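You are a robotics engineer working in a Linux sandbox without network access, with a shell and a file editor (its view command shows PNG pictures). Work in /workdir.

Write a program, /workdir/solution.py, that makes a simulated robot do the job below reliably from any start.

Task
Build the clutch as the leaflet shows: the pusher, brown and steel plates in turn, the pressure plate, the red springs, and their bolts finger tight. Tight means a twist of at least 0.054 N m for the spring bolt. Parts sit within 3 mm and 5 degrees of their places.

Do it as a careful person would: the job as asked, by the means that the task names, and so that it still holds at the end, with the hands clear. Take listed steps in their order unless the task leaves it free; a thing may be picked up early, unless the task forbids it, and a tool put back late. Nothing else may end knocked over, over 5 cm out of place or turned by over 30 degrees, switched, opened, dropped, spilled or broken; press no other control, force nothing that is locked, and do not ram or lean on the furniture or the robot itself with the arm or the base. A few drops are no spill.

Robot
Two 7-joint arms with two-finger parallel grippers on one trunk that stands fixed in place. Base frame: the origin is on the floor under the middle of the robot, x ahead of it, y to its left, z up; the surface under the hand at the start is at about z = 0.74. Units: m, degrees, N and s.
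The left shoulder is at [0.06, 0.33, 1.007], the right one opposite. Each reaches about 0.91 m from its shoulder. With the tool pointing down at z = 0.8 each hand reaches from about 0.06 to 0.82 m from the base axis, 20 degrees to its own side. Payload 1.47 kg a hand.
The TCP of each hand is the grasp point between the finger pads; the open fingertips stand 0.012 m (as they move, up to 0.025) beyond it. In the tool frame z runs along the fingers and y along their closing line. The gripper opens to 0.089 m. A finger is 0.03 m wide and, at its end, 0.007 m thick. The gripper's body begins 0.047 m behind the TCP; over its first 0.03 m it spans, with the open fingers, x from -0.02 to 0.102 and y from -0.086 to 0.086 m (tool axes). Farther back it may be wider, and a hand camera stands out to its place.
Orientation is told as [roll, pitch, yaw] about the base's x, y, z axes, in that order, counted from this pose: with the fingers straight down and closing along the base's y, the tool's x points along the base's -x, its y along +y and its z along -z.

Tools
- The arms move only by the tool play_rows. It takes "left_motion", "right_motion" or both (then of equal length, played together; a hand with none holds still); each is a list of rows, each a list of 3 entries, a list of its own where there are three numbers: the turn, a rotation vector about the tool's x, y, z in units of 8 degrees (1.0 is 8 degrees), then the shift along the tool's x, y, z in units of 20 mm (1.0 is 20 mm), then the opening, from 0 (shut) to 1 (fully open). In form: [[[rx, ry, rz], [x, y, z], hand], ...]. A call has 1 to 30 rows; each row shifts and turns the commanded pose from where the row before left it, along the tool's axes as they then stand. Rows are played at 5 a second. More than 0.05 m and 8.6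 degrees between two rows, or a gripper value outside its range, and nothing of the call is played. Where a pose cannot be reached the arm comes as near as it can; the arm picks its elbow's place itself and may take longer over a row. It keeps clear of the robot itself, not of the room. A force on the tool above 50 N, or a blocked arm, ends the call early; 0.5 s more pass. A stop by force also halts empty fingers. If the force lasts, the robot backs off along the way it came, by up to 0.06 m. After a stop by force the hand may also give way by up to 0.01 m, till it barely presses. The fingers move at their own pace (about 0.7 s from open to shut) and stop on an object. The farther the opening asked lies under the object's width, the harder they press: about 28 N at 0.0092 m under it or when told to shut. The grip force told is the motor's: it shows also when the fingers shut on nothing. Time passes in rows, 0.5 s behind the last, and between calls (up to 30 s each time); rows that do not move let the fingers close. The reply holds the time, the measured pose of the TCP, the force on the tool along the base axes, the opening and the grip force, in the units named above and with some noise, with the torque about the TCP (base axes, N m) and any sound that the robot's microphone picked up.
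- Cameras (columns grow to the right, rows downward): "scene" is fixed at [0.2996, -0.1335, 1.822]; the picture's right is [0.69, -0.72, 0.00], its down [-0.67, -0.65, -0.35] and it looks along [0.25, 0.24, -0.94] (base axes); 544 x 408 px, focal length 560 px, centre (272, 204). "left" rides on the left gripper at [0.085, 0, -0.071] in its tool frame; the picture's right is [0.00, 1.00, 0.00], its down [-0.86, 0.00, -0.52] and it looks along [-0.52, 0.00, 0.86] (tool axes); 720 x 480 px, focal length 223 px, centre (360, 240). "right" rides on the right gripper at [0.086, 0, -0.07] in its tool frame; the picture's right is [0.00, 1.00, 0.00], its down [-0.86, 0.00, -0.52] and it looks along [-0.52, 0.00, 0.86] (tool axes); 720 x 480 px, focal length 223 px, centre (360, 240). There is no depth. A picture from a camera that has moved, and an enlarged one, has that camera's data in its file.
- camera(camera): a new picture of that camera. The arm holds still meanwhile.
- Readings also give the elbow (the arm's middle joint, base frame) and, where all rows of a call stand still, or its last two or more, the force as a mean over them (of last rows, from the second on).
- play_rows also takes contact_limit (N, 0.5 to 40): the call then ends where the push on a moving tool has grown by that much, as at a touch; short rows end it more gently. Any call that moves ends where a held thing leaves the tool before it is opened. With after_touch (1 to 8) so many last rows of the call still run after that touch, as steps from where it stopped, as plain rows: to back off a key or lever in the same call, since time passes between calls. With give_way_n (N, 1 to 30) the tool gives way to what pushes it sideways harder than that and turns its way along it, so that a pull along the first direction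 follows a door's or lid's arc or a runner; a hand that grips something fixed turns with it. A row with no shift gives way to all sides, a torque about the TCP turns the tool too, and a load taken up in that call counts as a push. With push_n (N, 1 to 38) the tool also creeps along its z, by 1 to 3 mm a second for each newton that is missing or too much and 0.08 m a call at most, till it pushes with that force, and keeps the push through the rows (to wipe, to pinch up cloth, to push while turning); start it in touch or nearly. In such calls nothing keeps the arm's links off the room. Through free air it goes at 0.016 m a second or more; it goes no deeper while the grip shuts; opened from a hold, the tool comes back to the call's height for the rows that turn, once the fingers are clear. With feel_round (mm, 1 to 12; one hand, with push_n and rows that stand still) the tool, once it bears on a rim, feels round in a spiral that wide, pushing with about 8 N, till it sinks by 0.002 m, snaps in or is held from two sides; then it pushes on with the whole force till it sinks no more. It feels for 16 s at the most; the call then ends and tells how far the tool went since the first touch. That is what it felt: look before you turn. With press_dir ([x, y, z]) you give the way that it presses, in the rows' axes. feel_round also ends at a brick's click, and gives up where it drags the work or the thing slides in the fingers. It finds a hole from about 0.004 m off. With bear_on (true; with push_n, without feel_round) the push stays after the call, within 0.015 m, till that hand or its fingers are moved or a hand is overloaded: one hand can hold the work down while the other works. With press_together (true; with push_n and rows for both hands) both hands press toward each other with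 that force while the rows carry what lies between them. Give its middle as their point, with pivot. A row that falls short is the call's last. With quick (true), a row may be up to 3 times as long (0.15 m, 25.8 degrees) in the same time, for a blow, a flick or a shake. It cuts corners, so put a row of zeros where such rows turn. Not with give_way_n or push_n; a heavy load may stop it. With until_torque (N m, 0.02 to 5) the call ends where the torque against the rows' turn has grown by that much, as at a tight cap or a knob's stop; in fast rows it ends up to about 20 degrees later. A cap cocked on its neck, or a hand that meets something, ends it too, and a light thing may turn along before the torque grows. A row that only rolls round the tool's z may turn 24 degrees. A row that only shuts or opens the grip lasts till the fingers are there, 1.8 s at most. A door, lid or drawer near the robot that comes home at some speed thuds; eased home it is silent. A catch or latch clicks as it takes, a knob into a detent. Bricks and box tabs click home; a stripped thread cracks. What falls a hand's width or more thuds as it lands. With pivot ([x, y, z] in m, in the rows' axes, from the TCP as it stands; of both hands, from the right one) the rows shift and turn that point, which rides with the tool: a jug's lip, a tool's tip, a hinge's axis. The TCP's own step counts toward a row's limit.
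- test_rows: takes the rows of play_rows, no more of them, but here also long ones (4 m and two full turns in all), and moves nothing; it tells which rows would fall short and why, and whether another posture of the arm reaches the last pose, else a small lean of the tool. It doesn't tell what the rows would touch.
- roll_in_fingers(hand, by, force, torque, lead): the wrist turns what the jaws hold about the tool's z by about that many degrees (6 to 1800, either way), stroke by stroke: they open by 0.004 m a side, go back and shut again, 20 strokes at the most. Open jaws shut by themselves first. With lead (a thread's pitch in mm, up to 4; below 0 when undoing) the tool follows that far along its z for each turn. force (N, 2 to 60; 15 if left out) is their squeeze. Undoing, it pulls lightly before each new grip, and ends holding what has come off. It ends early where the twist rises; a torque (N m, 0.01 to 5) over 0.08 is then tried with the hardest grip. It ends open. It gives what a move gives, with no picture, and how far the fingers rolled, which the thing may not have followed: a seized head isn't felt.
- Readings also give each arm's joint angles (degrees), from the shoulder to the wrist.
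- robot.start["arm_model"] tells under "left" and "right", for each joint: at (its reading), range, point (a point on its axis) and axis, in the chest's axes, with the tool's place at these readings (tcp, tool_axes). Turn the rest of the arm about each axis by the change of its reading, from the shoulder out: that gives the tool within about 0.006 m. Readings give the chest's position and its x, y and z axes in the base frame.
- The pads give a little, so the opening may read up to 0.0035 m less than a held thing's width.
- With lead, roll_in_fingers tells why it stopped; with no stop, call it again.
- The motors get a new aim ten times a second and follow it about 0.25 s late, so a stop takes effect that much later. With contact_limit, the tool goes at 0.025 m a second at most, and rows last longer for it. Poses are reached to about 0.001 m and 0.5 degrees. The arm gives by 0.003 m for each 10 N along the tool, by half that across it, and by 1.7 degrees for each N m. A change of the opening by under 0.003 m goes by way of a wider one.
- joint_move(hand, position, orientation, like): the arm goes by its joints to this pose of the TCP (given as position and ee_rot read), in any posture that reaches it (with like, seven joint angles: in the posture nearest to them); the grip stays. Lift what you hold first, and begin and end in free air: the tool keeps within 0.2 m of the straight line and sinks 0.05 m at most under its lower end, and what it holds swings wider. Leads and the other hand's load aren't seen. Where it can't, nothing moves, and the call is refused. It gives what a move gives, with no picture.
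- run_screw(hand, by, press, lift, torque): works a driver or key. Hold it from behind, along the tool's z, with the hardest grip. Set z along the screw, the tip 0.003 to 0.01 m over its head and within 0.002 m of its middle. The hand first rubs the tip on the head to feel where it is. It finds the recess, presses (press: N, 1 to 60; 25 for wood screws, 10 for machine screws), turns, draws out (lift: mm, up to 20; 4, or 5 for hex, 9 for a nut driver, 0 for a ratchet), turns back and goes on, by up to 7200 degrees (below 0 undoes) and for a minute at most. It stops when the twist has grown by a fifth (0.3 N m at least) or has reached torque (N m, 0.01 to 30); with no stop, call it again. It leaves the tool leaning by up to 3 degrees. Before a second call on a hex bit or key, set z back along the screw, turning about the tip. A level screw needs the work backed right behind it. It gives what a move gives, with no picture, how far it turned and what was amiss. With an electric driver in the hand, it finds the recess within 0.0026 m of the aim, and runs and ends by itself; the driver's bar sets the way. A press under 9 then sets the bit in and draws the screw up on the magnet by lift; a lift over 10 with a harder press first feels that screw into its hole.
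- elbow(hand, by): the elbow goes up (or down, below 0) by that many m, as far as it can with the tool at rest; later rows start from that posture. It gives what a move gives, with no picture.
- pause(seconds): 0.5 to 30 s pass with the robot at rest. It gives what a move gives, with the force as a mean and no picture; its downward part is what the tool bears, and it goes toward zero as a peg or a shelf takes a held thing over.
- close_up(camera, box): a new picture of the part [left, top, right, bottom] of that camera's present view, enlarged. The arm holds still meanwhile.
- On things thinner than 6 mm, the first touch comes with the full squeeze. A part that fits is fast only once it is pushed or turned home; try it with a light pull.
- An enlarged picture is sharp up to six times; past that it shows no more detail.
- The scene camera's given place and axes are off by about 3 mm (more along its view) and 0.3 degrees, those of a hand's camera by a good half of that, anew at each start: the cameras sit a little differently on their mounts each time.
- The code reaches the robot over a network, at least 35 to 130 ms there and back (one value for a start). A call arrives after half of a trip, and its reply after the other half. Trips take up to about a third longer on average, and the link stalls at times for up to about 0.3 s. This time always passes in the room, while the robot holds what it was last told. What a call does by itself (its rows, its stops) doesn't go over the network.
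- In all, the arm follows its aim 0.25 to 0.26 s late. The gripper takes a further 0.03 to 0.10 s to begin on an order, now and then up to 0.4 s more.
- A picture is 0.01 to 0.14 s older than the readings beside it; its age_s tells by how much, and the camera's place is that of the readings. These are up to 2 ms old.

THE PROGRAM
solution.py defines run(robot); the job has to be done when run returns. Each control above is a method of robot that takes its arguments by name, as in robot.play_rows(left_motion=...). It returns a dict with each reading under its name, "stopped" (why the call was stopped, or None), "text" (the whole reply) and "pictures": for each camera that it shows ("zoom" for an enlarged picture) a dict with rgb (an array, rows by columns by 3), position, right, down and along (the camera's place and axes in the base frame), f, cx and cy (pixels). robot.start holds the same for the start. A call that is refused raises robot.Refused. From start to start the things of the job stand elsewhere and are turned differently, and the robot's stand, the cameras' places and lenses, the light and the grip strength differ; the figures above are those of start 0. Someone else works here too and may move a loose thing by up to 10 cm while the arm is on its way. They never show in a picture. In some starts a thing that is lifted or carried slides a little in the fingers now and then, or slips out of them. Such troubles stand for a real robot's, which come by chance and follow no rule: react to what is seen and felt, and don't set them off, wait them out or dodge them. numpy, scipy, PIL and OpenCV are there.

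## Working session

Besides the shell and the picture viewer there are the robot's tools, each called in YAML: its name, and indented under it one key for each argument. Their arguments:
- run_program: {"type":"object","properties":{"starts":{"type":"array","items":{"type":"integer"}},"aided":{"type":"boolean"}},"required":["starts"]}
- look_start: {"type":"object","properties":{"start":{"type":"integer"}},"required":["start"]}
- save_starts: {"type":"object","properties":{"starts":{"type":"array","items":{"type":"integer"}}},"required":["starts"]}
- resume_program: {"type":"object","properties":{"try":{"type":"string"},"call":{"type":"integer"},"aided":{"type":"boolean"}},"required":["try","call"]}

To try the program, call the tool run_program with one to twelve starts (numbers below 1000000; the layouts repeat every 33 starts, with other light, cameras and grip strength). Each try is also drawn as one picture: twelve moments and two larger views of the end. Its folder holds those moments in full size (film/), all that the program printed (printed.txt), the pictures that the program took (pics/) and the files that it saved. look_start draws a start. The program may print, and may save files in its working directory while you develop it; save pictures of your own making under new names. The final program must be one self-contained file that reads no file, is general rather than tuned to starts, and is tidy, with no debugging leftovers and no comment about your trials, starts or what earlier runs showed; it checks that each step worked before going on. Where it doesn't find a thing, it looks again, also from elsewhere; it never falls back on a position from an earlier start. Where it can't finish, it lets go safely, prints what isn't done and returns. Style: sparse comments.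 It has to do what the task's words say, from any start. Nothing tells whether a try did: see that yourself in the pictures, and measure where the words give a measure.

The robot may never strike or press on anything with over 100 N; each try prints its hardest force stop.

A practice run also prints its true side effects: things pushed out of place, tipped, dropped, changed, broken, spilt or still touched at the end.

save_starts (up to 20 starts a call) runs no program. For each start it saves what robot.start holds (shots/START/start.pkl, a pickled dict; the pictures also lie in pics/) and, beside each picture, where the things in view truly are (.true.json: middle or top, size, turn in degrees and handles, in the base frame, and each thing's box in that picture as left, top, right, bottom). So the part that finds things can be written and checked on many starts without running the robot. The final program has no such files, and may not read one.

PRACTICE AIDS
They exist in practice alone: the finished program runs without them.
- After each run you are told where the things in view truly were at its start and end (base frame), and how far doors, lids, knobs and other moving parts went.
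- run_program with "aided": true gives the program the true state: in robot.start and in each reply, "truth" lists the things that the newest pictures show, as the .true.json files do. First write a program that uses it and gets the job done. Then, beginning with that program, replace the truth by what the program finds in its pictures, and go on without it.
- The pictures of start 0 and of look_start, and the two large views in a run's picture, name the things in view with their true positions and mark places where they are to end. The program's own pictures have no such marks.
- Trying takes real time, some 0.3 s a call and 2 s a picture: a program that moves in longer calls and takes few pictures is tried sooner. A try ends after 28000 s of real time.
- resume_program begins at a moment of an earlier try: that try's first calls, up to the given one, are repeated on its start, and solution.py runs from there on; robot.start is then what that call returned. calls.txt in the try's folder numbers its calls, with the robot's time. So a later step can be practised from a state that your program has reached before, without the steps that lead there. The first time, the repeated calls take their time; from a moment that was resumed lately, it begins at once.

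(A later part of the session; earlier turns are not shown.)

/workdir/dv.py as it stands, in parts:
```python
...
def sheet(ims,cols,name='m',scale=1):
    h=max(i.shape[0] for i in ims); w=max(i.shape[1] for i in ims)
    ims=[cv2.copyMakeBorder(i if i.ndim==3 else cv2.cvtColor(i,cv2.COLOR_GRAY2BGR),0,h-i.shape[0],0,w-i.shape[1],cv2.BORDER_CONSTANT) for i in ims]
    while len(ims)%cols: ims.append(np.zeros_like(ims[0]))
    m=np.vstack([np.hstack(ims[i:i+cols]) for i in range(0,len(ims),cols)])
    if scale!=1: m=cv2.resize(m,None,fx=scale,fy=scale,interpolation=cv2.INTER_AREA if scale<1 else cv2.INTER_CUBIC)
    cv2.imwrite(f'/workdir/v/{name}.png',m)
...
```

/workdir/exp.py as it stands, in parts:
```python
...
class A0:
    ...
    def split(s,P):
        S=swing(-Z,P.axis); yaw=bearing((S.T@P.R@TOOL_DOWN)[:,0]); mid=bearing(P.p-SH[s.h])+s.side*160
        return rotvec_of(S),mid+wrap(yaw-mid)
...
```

run_program:
  starts: [826,827,828,829,830,831,832,833,834,835]

```text
start 826: the program ran to its end; ended at 2218 s after 1188 calls; force stops 0; side effects: none; picture: runs/043_start826/film.png
truly, at the start (base frame, m): clutch basket middle [0.517, 0.053, 0.788], turned -82.0 degrees; friction plate middle [0.498, 0.403, 0.761], turned -91.0 degrees; friction plate middle [0.495, 0.263, 0.761], turned -82.0 degrees; friction plate middle [0.638, 0.399, 0.761], turned -105.0 degrees; friction plate middle [0.635, 0.259, 0.761], turned -86.0 degrees; steel plate middle [0.526, -0.131, 0.761], turned -84.0 degrees; steel plate middle [0.524, -0.271, 0.761], turned -95.0 degrees; steel plate middle [0.666, -0.133, 0.761], turned -79.0 degrees; pressure plate middle [0.664, -0.273, 0.771], turned -81.0 degrees; clutch pusher middle [0.759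, 0.012, 0.751], turned -16.0 degrees; clutch spring middle [0.751, 0.241, 0.753], turned 60.0 degrees; clutch spring middle [0.346, 0.033, 0.753], turned 77.0 degrees; clutch spring middle [0.672, 0.04, 0.761], turned 90.0 degrees; clutch spring middle [0.612, 0.019, 0.748], turned 99.0 degrees; spring bolt middle [0.693, 0.162, 0.752], turned -106.0 degrees; spring bolt middle [0.772, 0.325, 0.752], turned -54.0 degrees
truly, at the end (base frame, m): clutch basket middle [0.517, 0.053, 0.788], turned -82.0 degrees; friction plate middle [0.517, 0.054, 0.794], turned -172.0 degrees; friction plate middle [0.517, 0.053, 0.785], turned 8.0 degrees; friction plate middle [0.517, 0.054, 0.799], turned 98.0 degrees; friction plate middle [0.517, 0.054, 0.79], turned 8.0 degrees; steel plate middle [0.517, 0.053, 0.788], turned 6.0 degrees; steel plate middle [0.517, 0.053, 0.796], turned -174.0 degrees; steel plate middle [0.517, 0.054, 0.792], turned -82.0 degrees; pressure plate middle [0.517, 0.054, 0.812], turned 8.0 degrees; clutch spring middle [0.532, 0.073, 0.823], turned 42.0 degrees; clutch spring middle [0.537, 0.038, 0.823], turned 75.0 degrees; clutch spring middle [0.501, 0.033, 0.823], turned 87.0 degrees; clutch spring middle [0.497, 0.069, 0.823], turned 164.0 degrees; spring bolt middle [0.537, 0.038, 0.835], turned 162.0 degrees; spring bolt middle [0.532, 0.074, 0.835], turned -93.0 degrees; spring bolt middle [0.501, 0.033, 0.835], turned -93.0 degrees
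Trouble with the spring: the spring is no longer where it was
The clutch is built.

start 827: the program ran to its end; ended at 2078 s after 1059 calls; force stops 0; side effects: none; picture: runs/043_start827/film.png
truly, at the start (base frame, m): clutch basket middle [0.485, 0.114, 0.788], turned -84.0 degrees; friction plate middle [0.472, 0.5, 0.761], turned -118.0 degrees; friction plate middle [0.407, 0.376, 0.761], turned -109.0 degrees; friction plate middle [0.596, 0.435, 0.761], turned -132.0 degrees; friction plate middle [0.531, 0.311, 0.761], turned -113.0 degrees; steel plate middle [0.523, -0.075, 0.761], turned -83.0 degrees; steel plate middle [0.523, -0.215, 0.761], turned -94.0 degrees; steel plate middle [0.663, -0.075, 0.761], turned -78.0 degrees; pressure plate middle [0.663, -0.215, 0.771], turned -80.0 degrees; clutch pusher middle [0.757, -0.152, 0.751], turned -18.0 degrees; clutch spring middle [0.598, 0.14, 0.761], turned -155.0 degrees; clutch spring middle [0.633, 0.13, 0.761], turned 100.0 degrees; clutch spring middle [0.73, 0.246, 0.753], turned 75.0 degrees; clutch spring middle [0.752, 0.024, 0.753], turned -140.0 degrees; spring bolt middle [0.587, 0.037, 0.75], turned -115.0 degrees; spring bolt middle [0.753, 0.122, 0.752], turned 37.0 degrees
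truly, at the end (base frame, m): clutch basket middle [0.485, 0.114, 0.788], turned -84.0 degrees; friction plate middle [0.485, 0.115, 0.799], turned -174.0 degrees; friction plate middle [0.485, 0.114, 0.79], turned -174.0 degrees; friction plate middle [0.485, 0.114, 0.794], turned 96.0 degrees; friction plate middle [0.485, 0.114, 0.785], turned -174.0 degrees; steel plate middle [0.485, 0.114, 0.788], turned 6.0 degrees; steel plate middle [0.485, 0.114, 0.796], turned -174.0 degrees; steel plate middle [0.486, 0.115, 0.792], turned -84.0 degrees; pressure plate middle [0.485, 0.115, 0.812], turned -84.0 degrees; clutch pusher middle [0.485, 0.114, 0.796], turned 12.0 degrees; clutch spring middle [0.466, 0.13, 0.823], turned -145.0 degrees; clutch spring middle [0.469, 0.095, 0.823], turned 48.0 degrees; clutch spring middle [0.506, 0.098, 0.823], turned 41.0 degrees; clutch spring middle [0.501, 0.134, 0.823], turned -146.0 degrees; spring bolt middle [0.465, 0.13, 0.835], turned -154.0 degrees; spring bolt middle [0.501, 0.134, 0.835], turned 26.0 degrees
The clutch is built.

start 828: the program ran to its end; ended at 2229 s after 1185 calls; force stops 0; side effects: none; picture: runs/043_start828/film.png
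truly, at the start (base frame, m): clutch basket middle [0.471, 0.016, 0.788], turned 91.0 degrees; friction plate middle [0.504, 0.325, 0.761], turned -89.0 degrees; friction plate middle [0.507, 0.185, 0.761], turned -80.0 degrees; friction plate middle [0.644, 0.328, 0.761], turned -103.0 degrees; friction plate middle [0.647, 0.188, 0.761], turned -84.0 degrees; steel plate middle [0.485, -0.179, 0.761], turned -81.0 degrees; steel plate middle [0.489, -0.319, 0.761], turned -92.0 degrees; steel plate middle [0.625, -0.175, 0.761], turned -76.0 degrees; pressure plate middle [0.629, -0.315, 0.771], turned -78.0 degrees; clutch pusher middle [0.591, -0.072, 0.751], turned 126.0 degrees; clutch spring middle [0.62, 0.058, 0.753], turned -51.0 degrees; clutch spring middle [0.584, -0.026, 0.753], turned -68.0 degrees; clutch spring middle [0.759, 0.225, 0.753], turned -27.0 degrees; clutch spring middle [0.859, -0.269, 0.753], turned -53.0 degrees; spring bolt middle [0.582, 0.079, 0.752], turned 161.0 degrees; spring bolt middle [0.598, -0.01, 0.752], turned 147.0 degrees
truly, at the end (base frame, m): clutch basket middle [0.471, 0.016, 0.788], turned 91.0 degrees; friction plate middle [0.471, 0.017, 0.794], turned -179.0 degrees; friction plate middle [0.47, 0.016, 0.785], turned -89.0 degrees; friction plate middle [0.47, 0.016, 0.799], turned 91.0 degrees; friction plate middle [0.472, 0.016, 0.79], turned 1.0 degrees; steel plate middle [0.471, 0.016, 0.788], turned 1.0 degrees; steel plate middle [0.471, 0.017, 0.796], turned -178.0 degrees; steel plate middle [0.471, 0.017, 0.792], turned -89.0 degrees; pressure plate middle [0.471, 0.016, 0.812], turned 1.0 degrees; clutch pusher middle [0.471, 0.017, 0.796], turned -179.0 degrees; clutch spring middle [0.453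, -0.002, 0.823], turned -70.0 degrees; clutch spring middle [0.452, 0.033, 0.823], turned -76.0 degrees; clutch spring middle [0.489, -0.001, 0.823], turned -83.0 degrees; clutch spring middle [0.488, 0.035, 0.823], turned -20.0 degrees; spring bolt middle [0.489, -0.001, 0.835], turned 126.0 degrees; spring bolt middle [0.453, -0.002, 0.835], turned 156.0 degrees
The clutch is built.

start 829: the program ran to its end; ended at 2242 s after 1343 calls; force stops 0; side effects: none; picture: runs/043_start829/film.png
truly, at the start (base frame, m): clutch basket middle [0.528, 0.06, 0.788], turned -90.0 degrees; friction plate middle [0.509, 0.445, 0.761], turned -94.0 degrees; friction plate middle [0.499, 0.305, 0.761], turned -85.0 degrees; friction plate middle [0.649, 0.434, 0.761], turned -108.0 degrees; friction plate middle [0.638, 0.294, 0.761], turned -89.0 degrees; steel plate middle [0.442, -0.131, 0.761], turned -80.0 degrees; steel plate middle [0.449, -0.271, 0.761], turned -91.0 degrees; steel plate middle [0.582, -0.125, 0.761], turned -75.0 degrees; pressure plate middle [0.588, -0.265, 0.771], turned -77.0 degrees; clutch pusher middle [0.642, 0.06, 0.765], turned 90.0 degrees; clutch spring middle [0.711, 0.183, 0.753], turned 171.0 degrees; clutch spring middle [0.616, 0.128, 0.748], turned -95.0 degrees; clutch spring middle [0.41, 0.048, 0.753], turned 2.0 degrees; clutch spring middle [0.7, -0.072, 0.753], turned 84.0 degrees; spring bolt middle [0.626, 0.009, 0.752], turned -74.0 degrees; spring bolt middle [0.745, 0.055, 0.752], turned -115.0 degrees
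truly, at the end (base frame, m): clutch basket middle [0.527, 0.06, 0.788], turned -90.0 degrees; friction plate middle [0.527, 0.061, 0.794], turned -180.0 degrees; friction plate middle [0.528, 0.061, 0.785], turned -180.0 degrees; friction plate middle [0.528, 0.061, 0.799], turned -180.0 degrees; friction plate middle [0.527, 0.061, 0.79], turned 0.0 degrees; steel plate middle [0.527, 0.06, 0.792], turned 1.0 degrees; steel plate middle [0.527, 0.06, 0.796], turned -180.0 degrees; steel plate middle [0.527, 0.06, 0.788], turned 0.0 degrees; pressure plate middle [0.528, 0.06, 0.812], turned -1.0 degrees; clutch pusher middle [0.528, 0.061, 0.796], turned 72.0 degrees; clutch spring middle [0.545, 0.043, 0.823], turned 164.0 degrees; clutch spring middle [0.545, 0.079, 0.823], turned 123.0 degrees; clutch spring middle [0.509, 0.079, 0.823], turned 18.0 degrees; clutch spring middle [0.509, 0.042, 0.823], turned 107.0 degrees; spring bolt middle [0.509, 0.078, 0.835], turned -100.0 degrees; spring bolt middle [0.509, 0.042, 0.835], turned -160.0 degrees
Trouble with the bolt: the bolt left the right hand
The clutch is built.

start 830: the program ran to its end; ended at 2102 s after 1085 calls; force stops 0; side effects: none; picture: runs/043_start830/film.png
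truly, at the start (base frame, m): clutch basket middle [0.528, 0.06, 0.788], turned -90.0 degrees; friction plate middle [0.512, 0.439, 0.761], turned -94.0 degrees; friction plate middle [0.502, 0.299, 0.761], turned -85.0 degrees; friction plate middle [0.652, 0.429, 0.761], turned -108.0 degrees; friction plate middle [0.642, 0.289, 0.761], turned -89.0 degrees; steel plate middle [0.523, -0.125, 0.761], turned -83.0 degrees; steel plate middle [0.523, -0.265, 0.761], turned -94.0 degrees; steel plate middle [0.663, -0.125, 0.761], turned -78.0 degrees; pressure plate middle [0.663, -0.265, 0.771], turned -80.0 degrees; clutch pusher middle [0.626, 0.121, 0.751], turned 113.0 degrees; clutch spring middle [0.663, 0.097, 0.761], turned -151.0 degrees; clutch spring middle [0.334, 0.059, 0.753], turned 158.0 degrees; clutch spring middle [0.751, 0.16, 0.753], turned -86.0 degrees; clutch spring middle [0.654, -0.015, 0.761], turned 57.0 degrees; spring bolt middle [0.43, 0.12, 0.752], turned -19.0 degrees; spring bolt middle [0.77, 0.065, 0.752], turned 16.0 degrees
truly, at the end (base frame, m): clutch basket middle [0.528, 0.06, 0.788], turned -90.0 degrees; friction plate middle [0.528, 0.061, 0.794], turned 180.0 degrees; friction plate middle [0.527, 0.06, 0.785], turned 0.0 degrees; friction plate middle [0.528, 0.06, 0.799], turned 180.0 degrees; friction plate middle [0.528, 0.06, 0.79], turned 1.0 degrees; steel plate middle [0.528, 0.06, 0.788], turned 1.0 degrees; steel plate middle [0.528, 0.06, 0.796], turned 180.0 degrees; steel plate middle [0.528, 0.061, 0.792], turned -91.0 degrees; pressure plate middle [0.528, 0.06, 0.812], turned 1.0 degrees; clutch pusher middle [0.528, 0.06, 0.796], turned 108.0 degrees; clutch spring middle [0.51, 0.078, 0.823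], turned -168.0 degrees; clutch spring middle [0.546, 0.042, 0.823], turned 172.0 degrees; clutch spring middle [0.546, 0.078, 0.823], turned -143.0 degrees; clutch spring middle [0.511, 0.042, 0.823], turned 62.0 degrees; spring bolt middle [0.51, 0.078, 0.835], turned -40.0 degrees; spring bolt middle [0.51, 0.042, 0.835], turned -55.0 degrees
The clutch is built.

start 831: the program ran to its end; ended at 2769 s after 1251 calls; force stops 0; side effects: none; picture: runs/043_start831/film.png
truly, at the start (base frame, m): clutch basket middle [0.416, 0.012, 0.788], turned -172.0 degrees; friction plate middle [0.485, 0.377, 0.761], turned -88.0 degrees; friction plate middle [0.49, 0.237, 0.761], turned -79.0 degrees; friction plate middle [0.625, 0.382, 0.761], turned -102.0 degrees; friction plate middle [0.63, 0.242, 0.761], turned -83.0 degrees; steel plate middle [0.523, -0.175, 0.761], turned -83.0 degrees; steel plate middle [0.523, -0.315, 0.761], turned -94.0 degrees; steel plate middle [0.663, -0.175, 0.761], turned -78.0 degrees; pressure plate middle [0.663, -0.315, 0.771], turned -80.0 degrees; clutch pusher middle [0.759, -0.217, 0.751], turned 97.0 degrees; clutch spring middle [0.557, -0.009, 0.753], turned -69.0 degrees; clutch spring middle [0.554, 0.068, 0.753], turned 42.0 degrees; clutch spring middle [0.627, 0.091, 0.748], turned 90.0 degrees; clutch spring middle [0.628, -0.005, 0.748], turned 87.0 degrees; spring bolt middle [0.595, 0.096, 0.752], turned 1.0 degrees; spring bolt middle [0.671, 0.033, 0.764], turned 180.0 degrees
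truly, at the end (base frame, m): clutch basket middle [0.416, 0.012, 0.788], turned -172.0 degrees; friction plate middle [0.416, 0.011, 0.794], turned -172.0 degrees; friction plate middle [0.415, 0.012, 0.785], turned -82.0 degrees; friction plate middle [0.416, 0.011, 0.799], turned 98.0 degrees; friction plate middle [0.416, 0.012, 0.79], turned -82.0 degrees; steel plate middle [0.416, 0.011, 0.788], turned -82.0 degrees; steel plate middle [0.416, 0.012, 0.796], turned -171.0 degrees; steel plate middle [0.415, 0.012, 0.792], turned -82.0 degrees; pressure plate middle [0.416, 0.012, 0.812], turned 8.0 degrees; clutch pusher middle [0.416, 0.012, 0.796], turned 111.0 degrees; clutch spring middle [0.435, -0.004, 0.823], turned -66.0 degrees; clutch spring middle [0.431, 0.031, 0.823], turned 40.0 degrees; clutch spring middle [0.401, -0.009, 0.823], turned -161.0 degrees; clutch spring middle [0.396, 0.027, 0.823], turned 149.0 degrees; spring bolt middle [0.4, -0.009, 0.835], turned -19.0 degrees; spring bolt middle [0.395, 0.027, 0.835], turned 163.0 degrees
Trouble with the spring: the spring is no longer where it was
The clutch is built.

start 832: the program ran to its end; ended at 2115 s after 1152 calls; force stops 0; side effects: none; picture: runs/043_start832/film.png
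truly, at the start (base frame, m): clutch basket middle [0.536, 0.101, 0.788], turned -89.0 degrees; friction plate middle [0.477, 0.44, 0.761], turned -90.0 degrees; friction plate middle [0.477, 0.3, 0.761], turned -81.0 degrees; friction plate middle [0.617, 0.44, 0.761], turned -104.0 degrees; friction plate middle [0.617, 0.3, 0.761], turned -85.0 degrees; steel plate middle [0.483, -0.077, 0.761], turned -83.0 degrees; steel plate middle [0.483, -0.217, 0.761], turned -94.0 degrees; steel plate middle [0.623, -0.077, 0.761], turned -78.0 degrees; pressure plate middle [0.623, -0.217, 0.771], turned -80.0 degrees; clutch pusher middle [0.755, -0.182, 0.751], turned 17.0 degrees; clutch spring middle [0.686, 0.004, 0.752], turned -6.0 degrees; clutch spring middle [0.745, 0.278, 0.753], turned 173.0 degrees; clutch spring middle [0.412, 0.185, 0.753], turned -40.0 degrees; clutch spring middle [0.757, 0.181, 0.753], turned 180.0 degrees; spring bolt middle [0.669, 0.14, 0.76], turned 120.0 degrees; spring bolt middle [0.641, 0.216, 0.75], turned -48.0 degrees
truly, at the end (base frame, m): clutch basket middle [0.536, 0.101, 0.788], turned -89.0 degrees; friction plate middle [0.536, 0.101, 0.794], turned -179.0 degrees; friction plate middle [0.536, 0.1, 0.785], turned 2.0 degrees; friction plate middle [0.536, 0.101, 0.799], turned -178.0 degrees; friction plate middle [0.536, 0.101, 0.79], turned 2.0 degrees; steel plate middle [0.536, 0.101, 0.788], turned 2.0 degrees; steel plate middle [0.536, 0.1, 0.792], turned 1.0 degrees; pressure plate middle [0.536, 0.101, 0.812], turned -88.0 degrees; clutch pusher middle [0.536, 0.101, 0.796], turned 56.0 degrees; clutch spring middle [0.519, 0.083, 0.823], turned -14.0 degrees; clutch spring middle [0.554, 0.119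, 0.823], turned 175.0 degrees; clutch spring middle [0.518, 0.118, 0.823], turned -47.0 degrees; clutch spring middle [0.555, 0.083, 0.823], turned 149.0 degrees; spring bolt middle [0.518, 0.119, 0.835], turned 111.0 degrees; spring bolt middle [0.555, 0.083, 0.835], turned -99.0 degrees; spring bolt middle [0.519, 0.083, 0.835], turned 126.0 degrees
The clutch is built.

start 833: the program ran to its end; ended at 1949 s after 960 calls; force stops 0; side effects: none; picture: runs/043_start833/film.png
truly, at the start (base frame, m): clutch basket middle [0.528, 0.01, 0.788], turned -90.0 degrees; friction plate middle [0.49, 0.367, 0.761], turned -88.0 degrees; friction plate middle [0.496, 0.228, 0.761], turned -79.0 degrees; friction plate middle [0.63, 0.374, 0.761], turned -102.0 degrees; friction plate middle [0.636, 0.234, 0.761], turned -83.0 degrees; steel plate middle [0.498, -0.191, 0.761], turned -79.0 degrees; steel plate middle [0.506, -0.331, 0.761], turned -90.0 degrees; steel plate middle [0.637, -0.183, 0.761], turned -74.0 degrees; pressure plate middle [0.646, -0.322, 0.771], turned -76.0 degrees; clutch pusher middle [0.678, 0.093, 0.758], turned -61.0 degrees; clutch spring middle [0.417, 0.002, 0.753], turned -136.0 degrees; clutch spring middle [0.623, -0.079, 0.753], turned -71.0 degrees; clutch spring middle [0.404, 0.069, 0.753], turned -144.0 degrees; clutch spring middle [0.69, -0.058, 0.761], turned 3.0 degrees; spring bolt middle [0.684, 0.001, 0.76], turned 58.0 degrees; spring bolt middle [0.637, -0.017, 0.76], turned -132.0 degrees
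truly, at the end (base frame, m): clutch basket middle [0.528, 0.01, 0.788], turned -90.0 degrees; friction plate middle [0.528, 0.01, 0.794], turned -180.0 degrees; friction plate middle [0.527, 0.011, 0.785], turned 0.0 degrees; friction plate middle [0.528, 0.01, 0.799], turned 90.0 degrees; friction plate middle [0.529, 0.011, 0.79], turned 0.0 degrees; steel plate middle [0.528, 0.01, 0.788], turned 1.0 degrees; steel plate middle [0.528, 0.01, 0.796], turned 0.0 degrees; steel plate middle [0.527, 0.01, 0.792], turned -90.0 degrees; pressure plate middle [0.528, 0.01, 0.812], turned 0.0 degrees; clutch pusher middle [0.528, 0.01, 0.796], turned -121.0 degrees; clutch spring middle [0.51, 0.028, 0.823], turned -122.0 degrees; clutch spring middle [0.51, -0.008, 0.823], turned -82.0 degrees; clutch spring middle [0.546, -0.007, 0.823], turned -170.0 degrees; clutch spring middle [0.545, 0.028, 0.823], turned 36.0 degrees; spring bolt middle [0.546, -0.008, 0.835], turned 20.0 degrees; spring bolt middle [0.51, 0.028, 0.835], turned -161.0 degrees
The clutch is built.

start 834: the program ran to its end; ended at 1868 s after 976 calls; force stops 0; side effects: none; picture: runs/043_start834/film.png
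truly, at the start (base frame, m): clutch basket middle [0.562, 0.094, 0.788], turned -90.0 degrees; friction plate middle [0.485, 0.477, 0.761], turned -82.0 degrees; friction plate middle [0.505, 0.338, 0.761], turned -73.0 degrees; friction plate middle [0.623, 0.497, 0.761], turned -96.0 degrees; friction plate middle [0.643, 0.358, 0.761], turned -77.0 degrees; steel plate middle [0.575, -0.079, 0.761], turned -83.0 degrees; steel plate middle [0.577, -0.219, 0.761], turned -94.0 degrees; steel plate middle [0.715, -0.078, 0.761], turned -78.0 degrees; pressure plate middle [0.717, -0.218, 0.771], turned -80.0 degrees; clutch pusher middle [0.709, 0.202, 0.751], turned 148.0 degrees; clutch spring middle [0.673, 0.042, 0.761], turned 79.0 degrees; clutch spring middle [0.694, 0.131, 0.761], turned 91.0 degrees; clutch spring middle [0.714, 0.074, 0.761], turned -177.0 degrees; clutch spring middle [0.455, 0.0, 0.753], turned -100.0 degrees; spring bolt middle [0.803, 0.167, 0.752], turned -176.0 degrees; spring bolt middle [0.804, 0.056, 0.752], turned 30.0 degrees
truly, at the end (base frame, m): clutch basket middle [0.562, 0.094, 0.788], turned -90.0 degrees; friction plate middle [0.562, 0.095, 0.794], turned 180.0 degrees; friction plate middle [0.562, 0.094, 0.785], turned 0.0 degrees; friction plate middle [0.562, 0.095, 0.799], turned 180.0 degrees; friction plate middle [0.562, 0.094, 0.79], turned -1.0 degrees; steel plate middle [0.562, 0.094, 0.788], turned -1.0 degrees; steel plate middle [0.562, 0.094, 0.796], turned -90.0 degrees; steel plate middle [0.562, 0.094, 0.792], turned -90.0 degrees; pressure plate middle [0.562, 0.095, 0.812], turned 0.0 degrees; clutch pusher middle [0.562, 0.094, 0.796], turned -153.0 degrees; clutch spring middle [0.543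, 0.113, 0.823], turned 99.0 degrees; clutch spring middle [0.545, 0.076, 0.823], turned 82.0 degrees; clutch spring middle [0.58, 0.112, 0.823], turned 157.0 degrees; clutch spring middle [0.579, 0.077, 0.823], turned -101.0 degrees; spring bolt middle [0.58, 0.112, 0.835], turned 140.0 degrees; spring bolt middle [0.58, 0.076, 0.835], turned 20.0 degrees
The clutch is built.

start 835: the program ran to its end; ended at 2436 s after 1156 calls; force stops 0; side effects: none; picture: runs/043_start835/film.png
truly, at the start (base frame, m): clutch basket middle [0.549, 0.043, 0.788], turned -90.0 degrees; friction plate middle [0.535, 0.449, 0.761], turned -97.0 degrees; friction plate middle [0.519, 0.31, 0.761], turned -88.0 degrees; friction plate middle [0.674, 0.433, 0.761], turned -111.0 degrees; friction plate middle [0.658, 0.294, 0.761], turned -92.0 degrees; steel plate middle [0.573, -0.125, 0.761], turned -83.0 degrees; steel plate middle [0.573, -0.265, 0.761], turned -94.0 degrees; steel plate middle [0.713, -0.125, 0.761], turned -78.0 degrees; pressure plate middle [0.713, -0.265, 0.771], turned -80.0 degrees; clutch pusher middle [0.684, 0.165, 0.758], turned -169.0 degrees; clutch spring middle [0.734, -0.016, 0.753], turned 102.0 degrees; clutch spring middle [0.794, -0.024, 0.753], turned 133.0 degrees; clutch spring middle [0.722, 0.081, 0.761], turned 92.0 degrees; clutch spring middle [0.84, -0.206, 0.753], turned 115.0 degrees; spring bolt middle [0.745, 0.164, 0.764], turned 14.0 degrees; spring bolt middle [0.826, 0.304, 0.752], turned 173.0 degrees
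truly, at the end (base frame, m): clutch basket middle [0.548, 0.043, 0.788], turned -90.0 degrees; friction plate middle [0.549, 0.043, 0.794], turned 180.0 degrees; friction plate middle [0.548, 0.043, 0.785], turned -179.0 degrees; friction plate middle [0.549, 0.043, 0.799], turned -180.0 degrees; friction plate middle [0.548, 0.044, 0.79], turned -180.0 degrees; steel plate middle [0.548, 0.043, 0.788], turned 0.0 degrees; steel plate middle [0.548, 0.042, 0.796], turned -179.0 degrees; steel plate middle [0.548, 0.043, 0.792], turned -90.0 degrees; pressure plate middle [0.548, 0.044, 0.812], turned 0.0 degrees; clutch pusher middle [0.549, 0.043, 0.796], turned -142.0 degrees; clutch spring middle [0.531, 0.026, 0.823], turned 116.0 degrees; clutch spring middle [0.567, 0.025, 0.823], turned 147.0 degrees; clutch spring middle [0.531, 0.061, 0.823], turned 83.0 degrees; clutch spring middle [0.567, 0.061, 0.823], turned 157.0 degrees; spring bolt middle [0.53, 0.025, 0.835], turned -10.0 degrees; spring bolt middle [0.566, 0.061, 0.835], turned 139.0 degrees
Trouble with the spring: the fingers did not shut on the spring
The clutch is built.
```

```bash
cd /workdir && md5sum solution.py runs/043_start826/solution.py && python3 - <<'E'
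import glob,os,cv2,dv
ims=[]
for r in sorted(glob.glob('runs/043_*')):
    f=max(glob.glob(r+'/pics/*_zoom.png'),key=lambda f:int(os.path.basename(f).split('_')[0]))
    im=cv2.resize(cv2.imread(f),(480,320)); cv2.putText(im,r[-3:],(5,25),0,.9,(0,255,255),2); ims.append(im)
dv.sheet(ims,4,scale=.85)
E
```

```text
5aab2ce969b4a9d4ffa7383efbba4c6e  solution.py
5aab2ce969b4a9d4ffa7383efbba4c6e  runs/043_start826/solution.py
```

View /workdir/v/m.png

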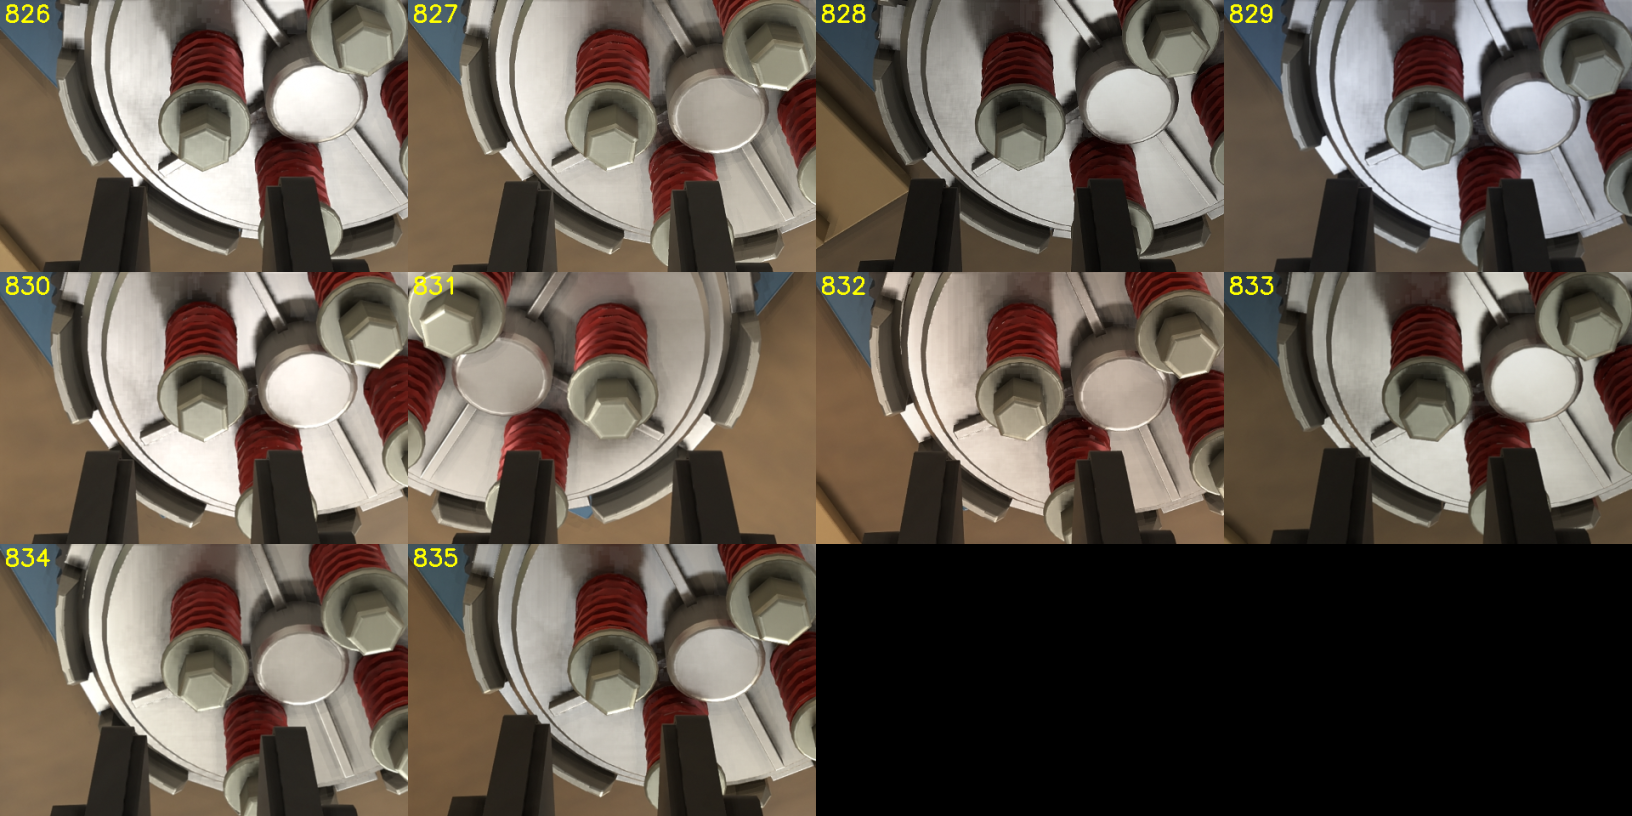

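```bash
cd /workdir && md5sum solution.py && python3 -c "import ast;ast.parse(open('solution.py').read());print('parses')"
```

```text
5aab2ce969b4a9d4ffa7383efbba4c6e  solution.py
parses
```

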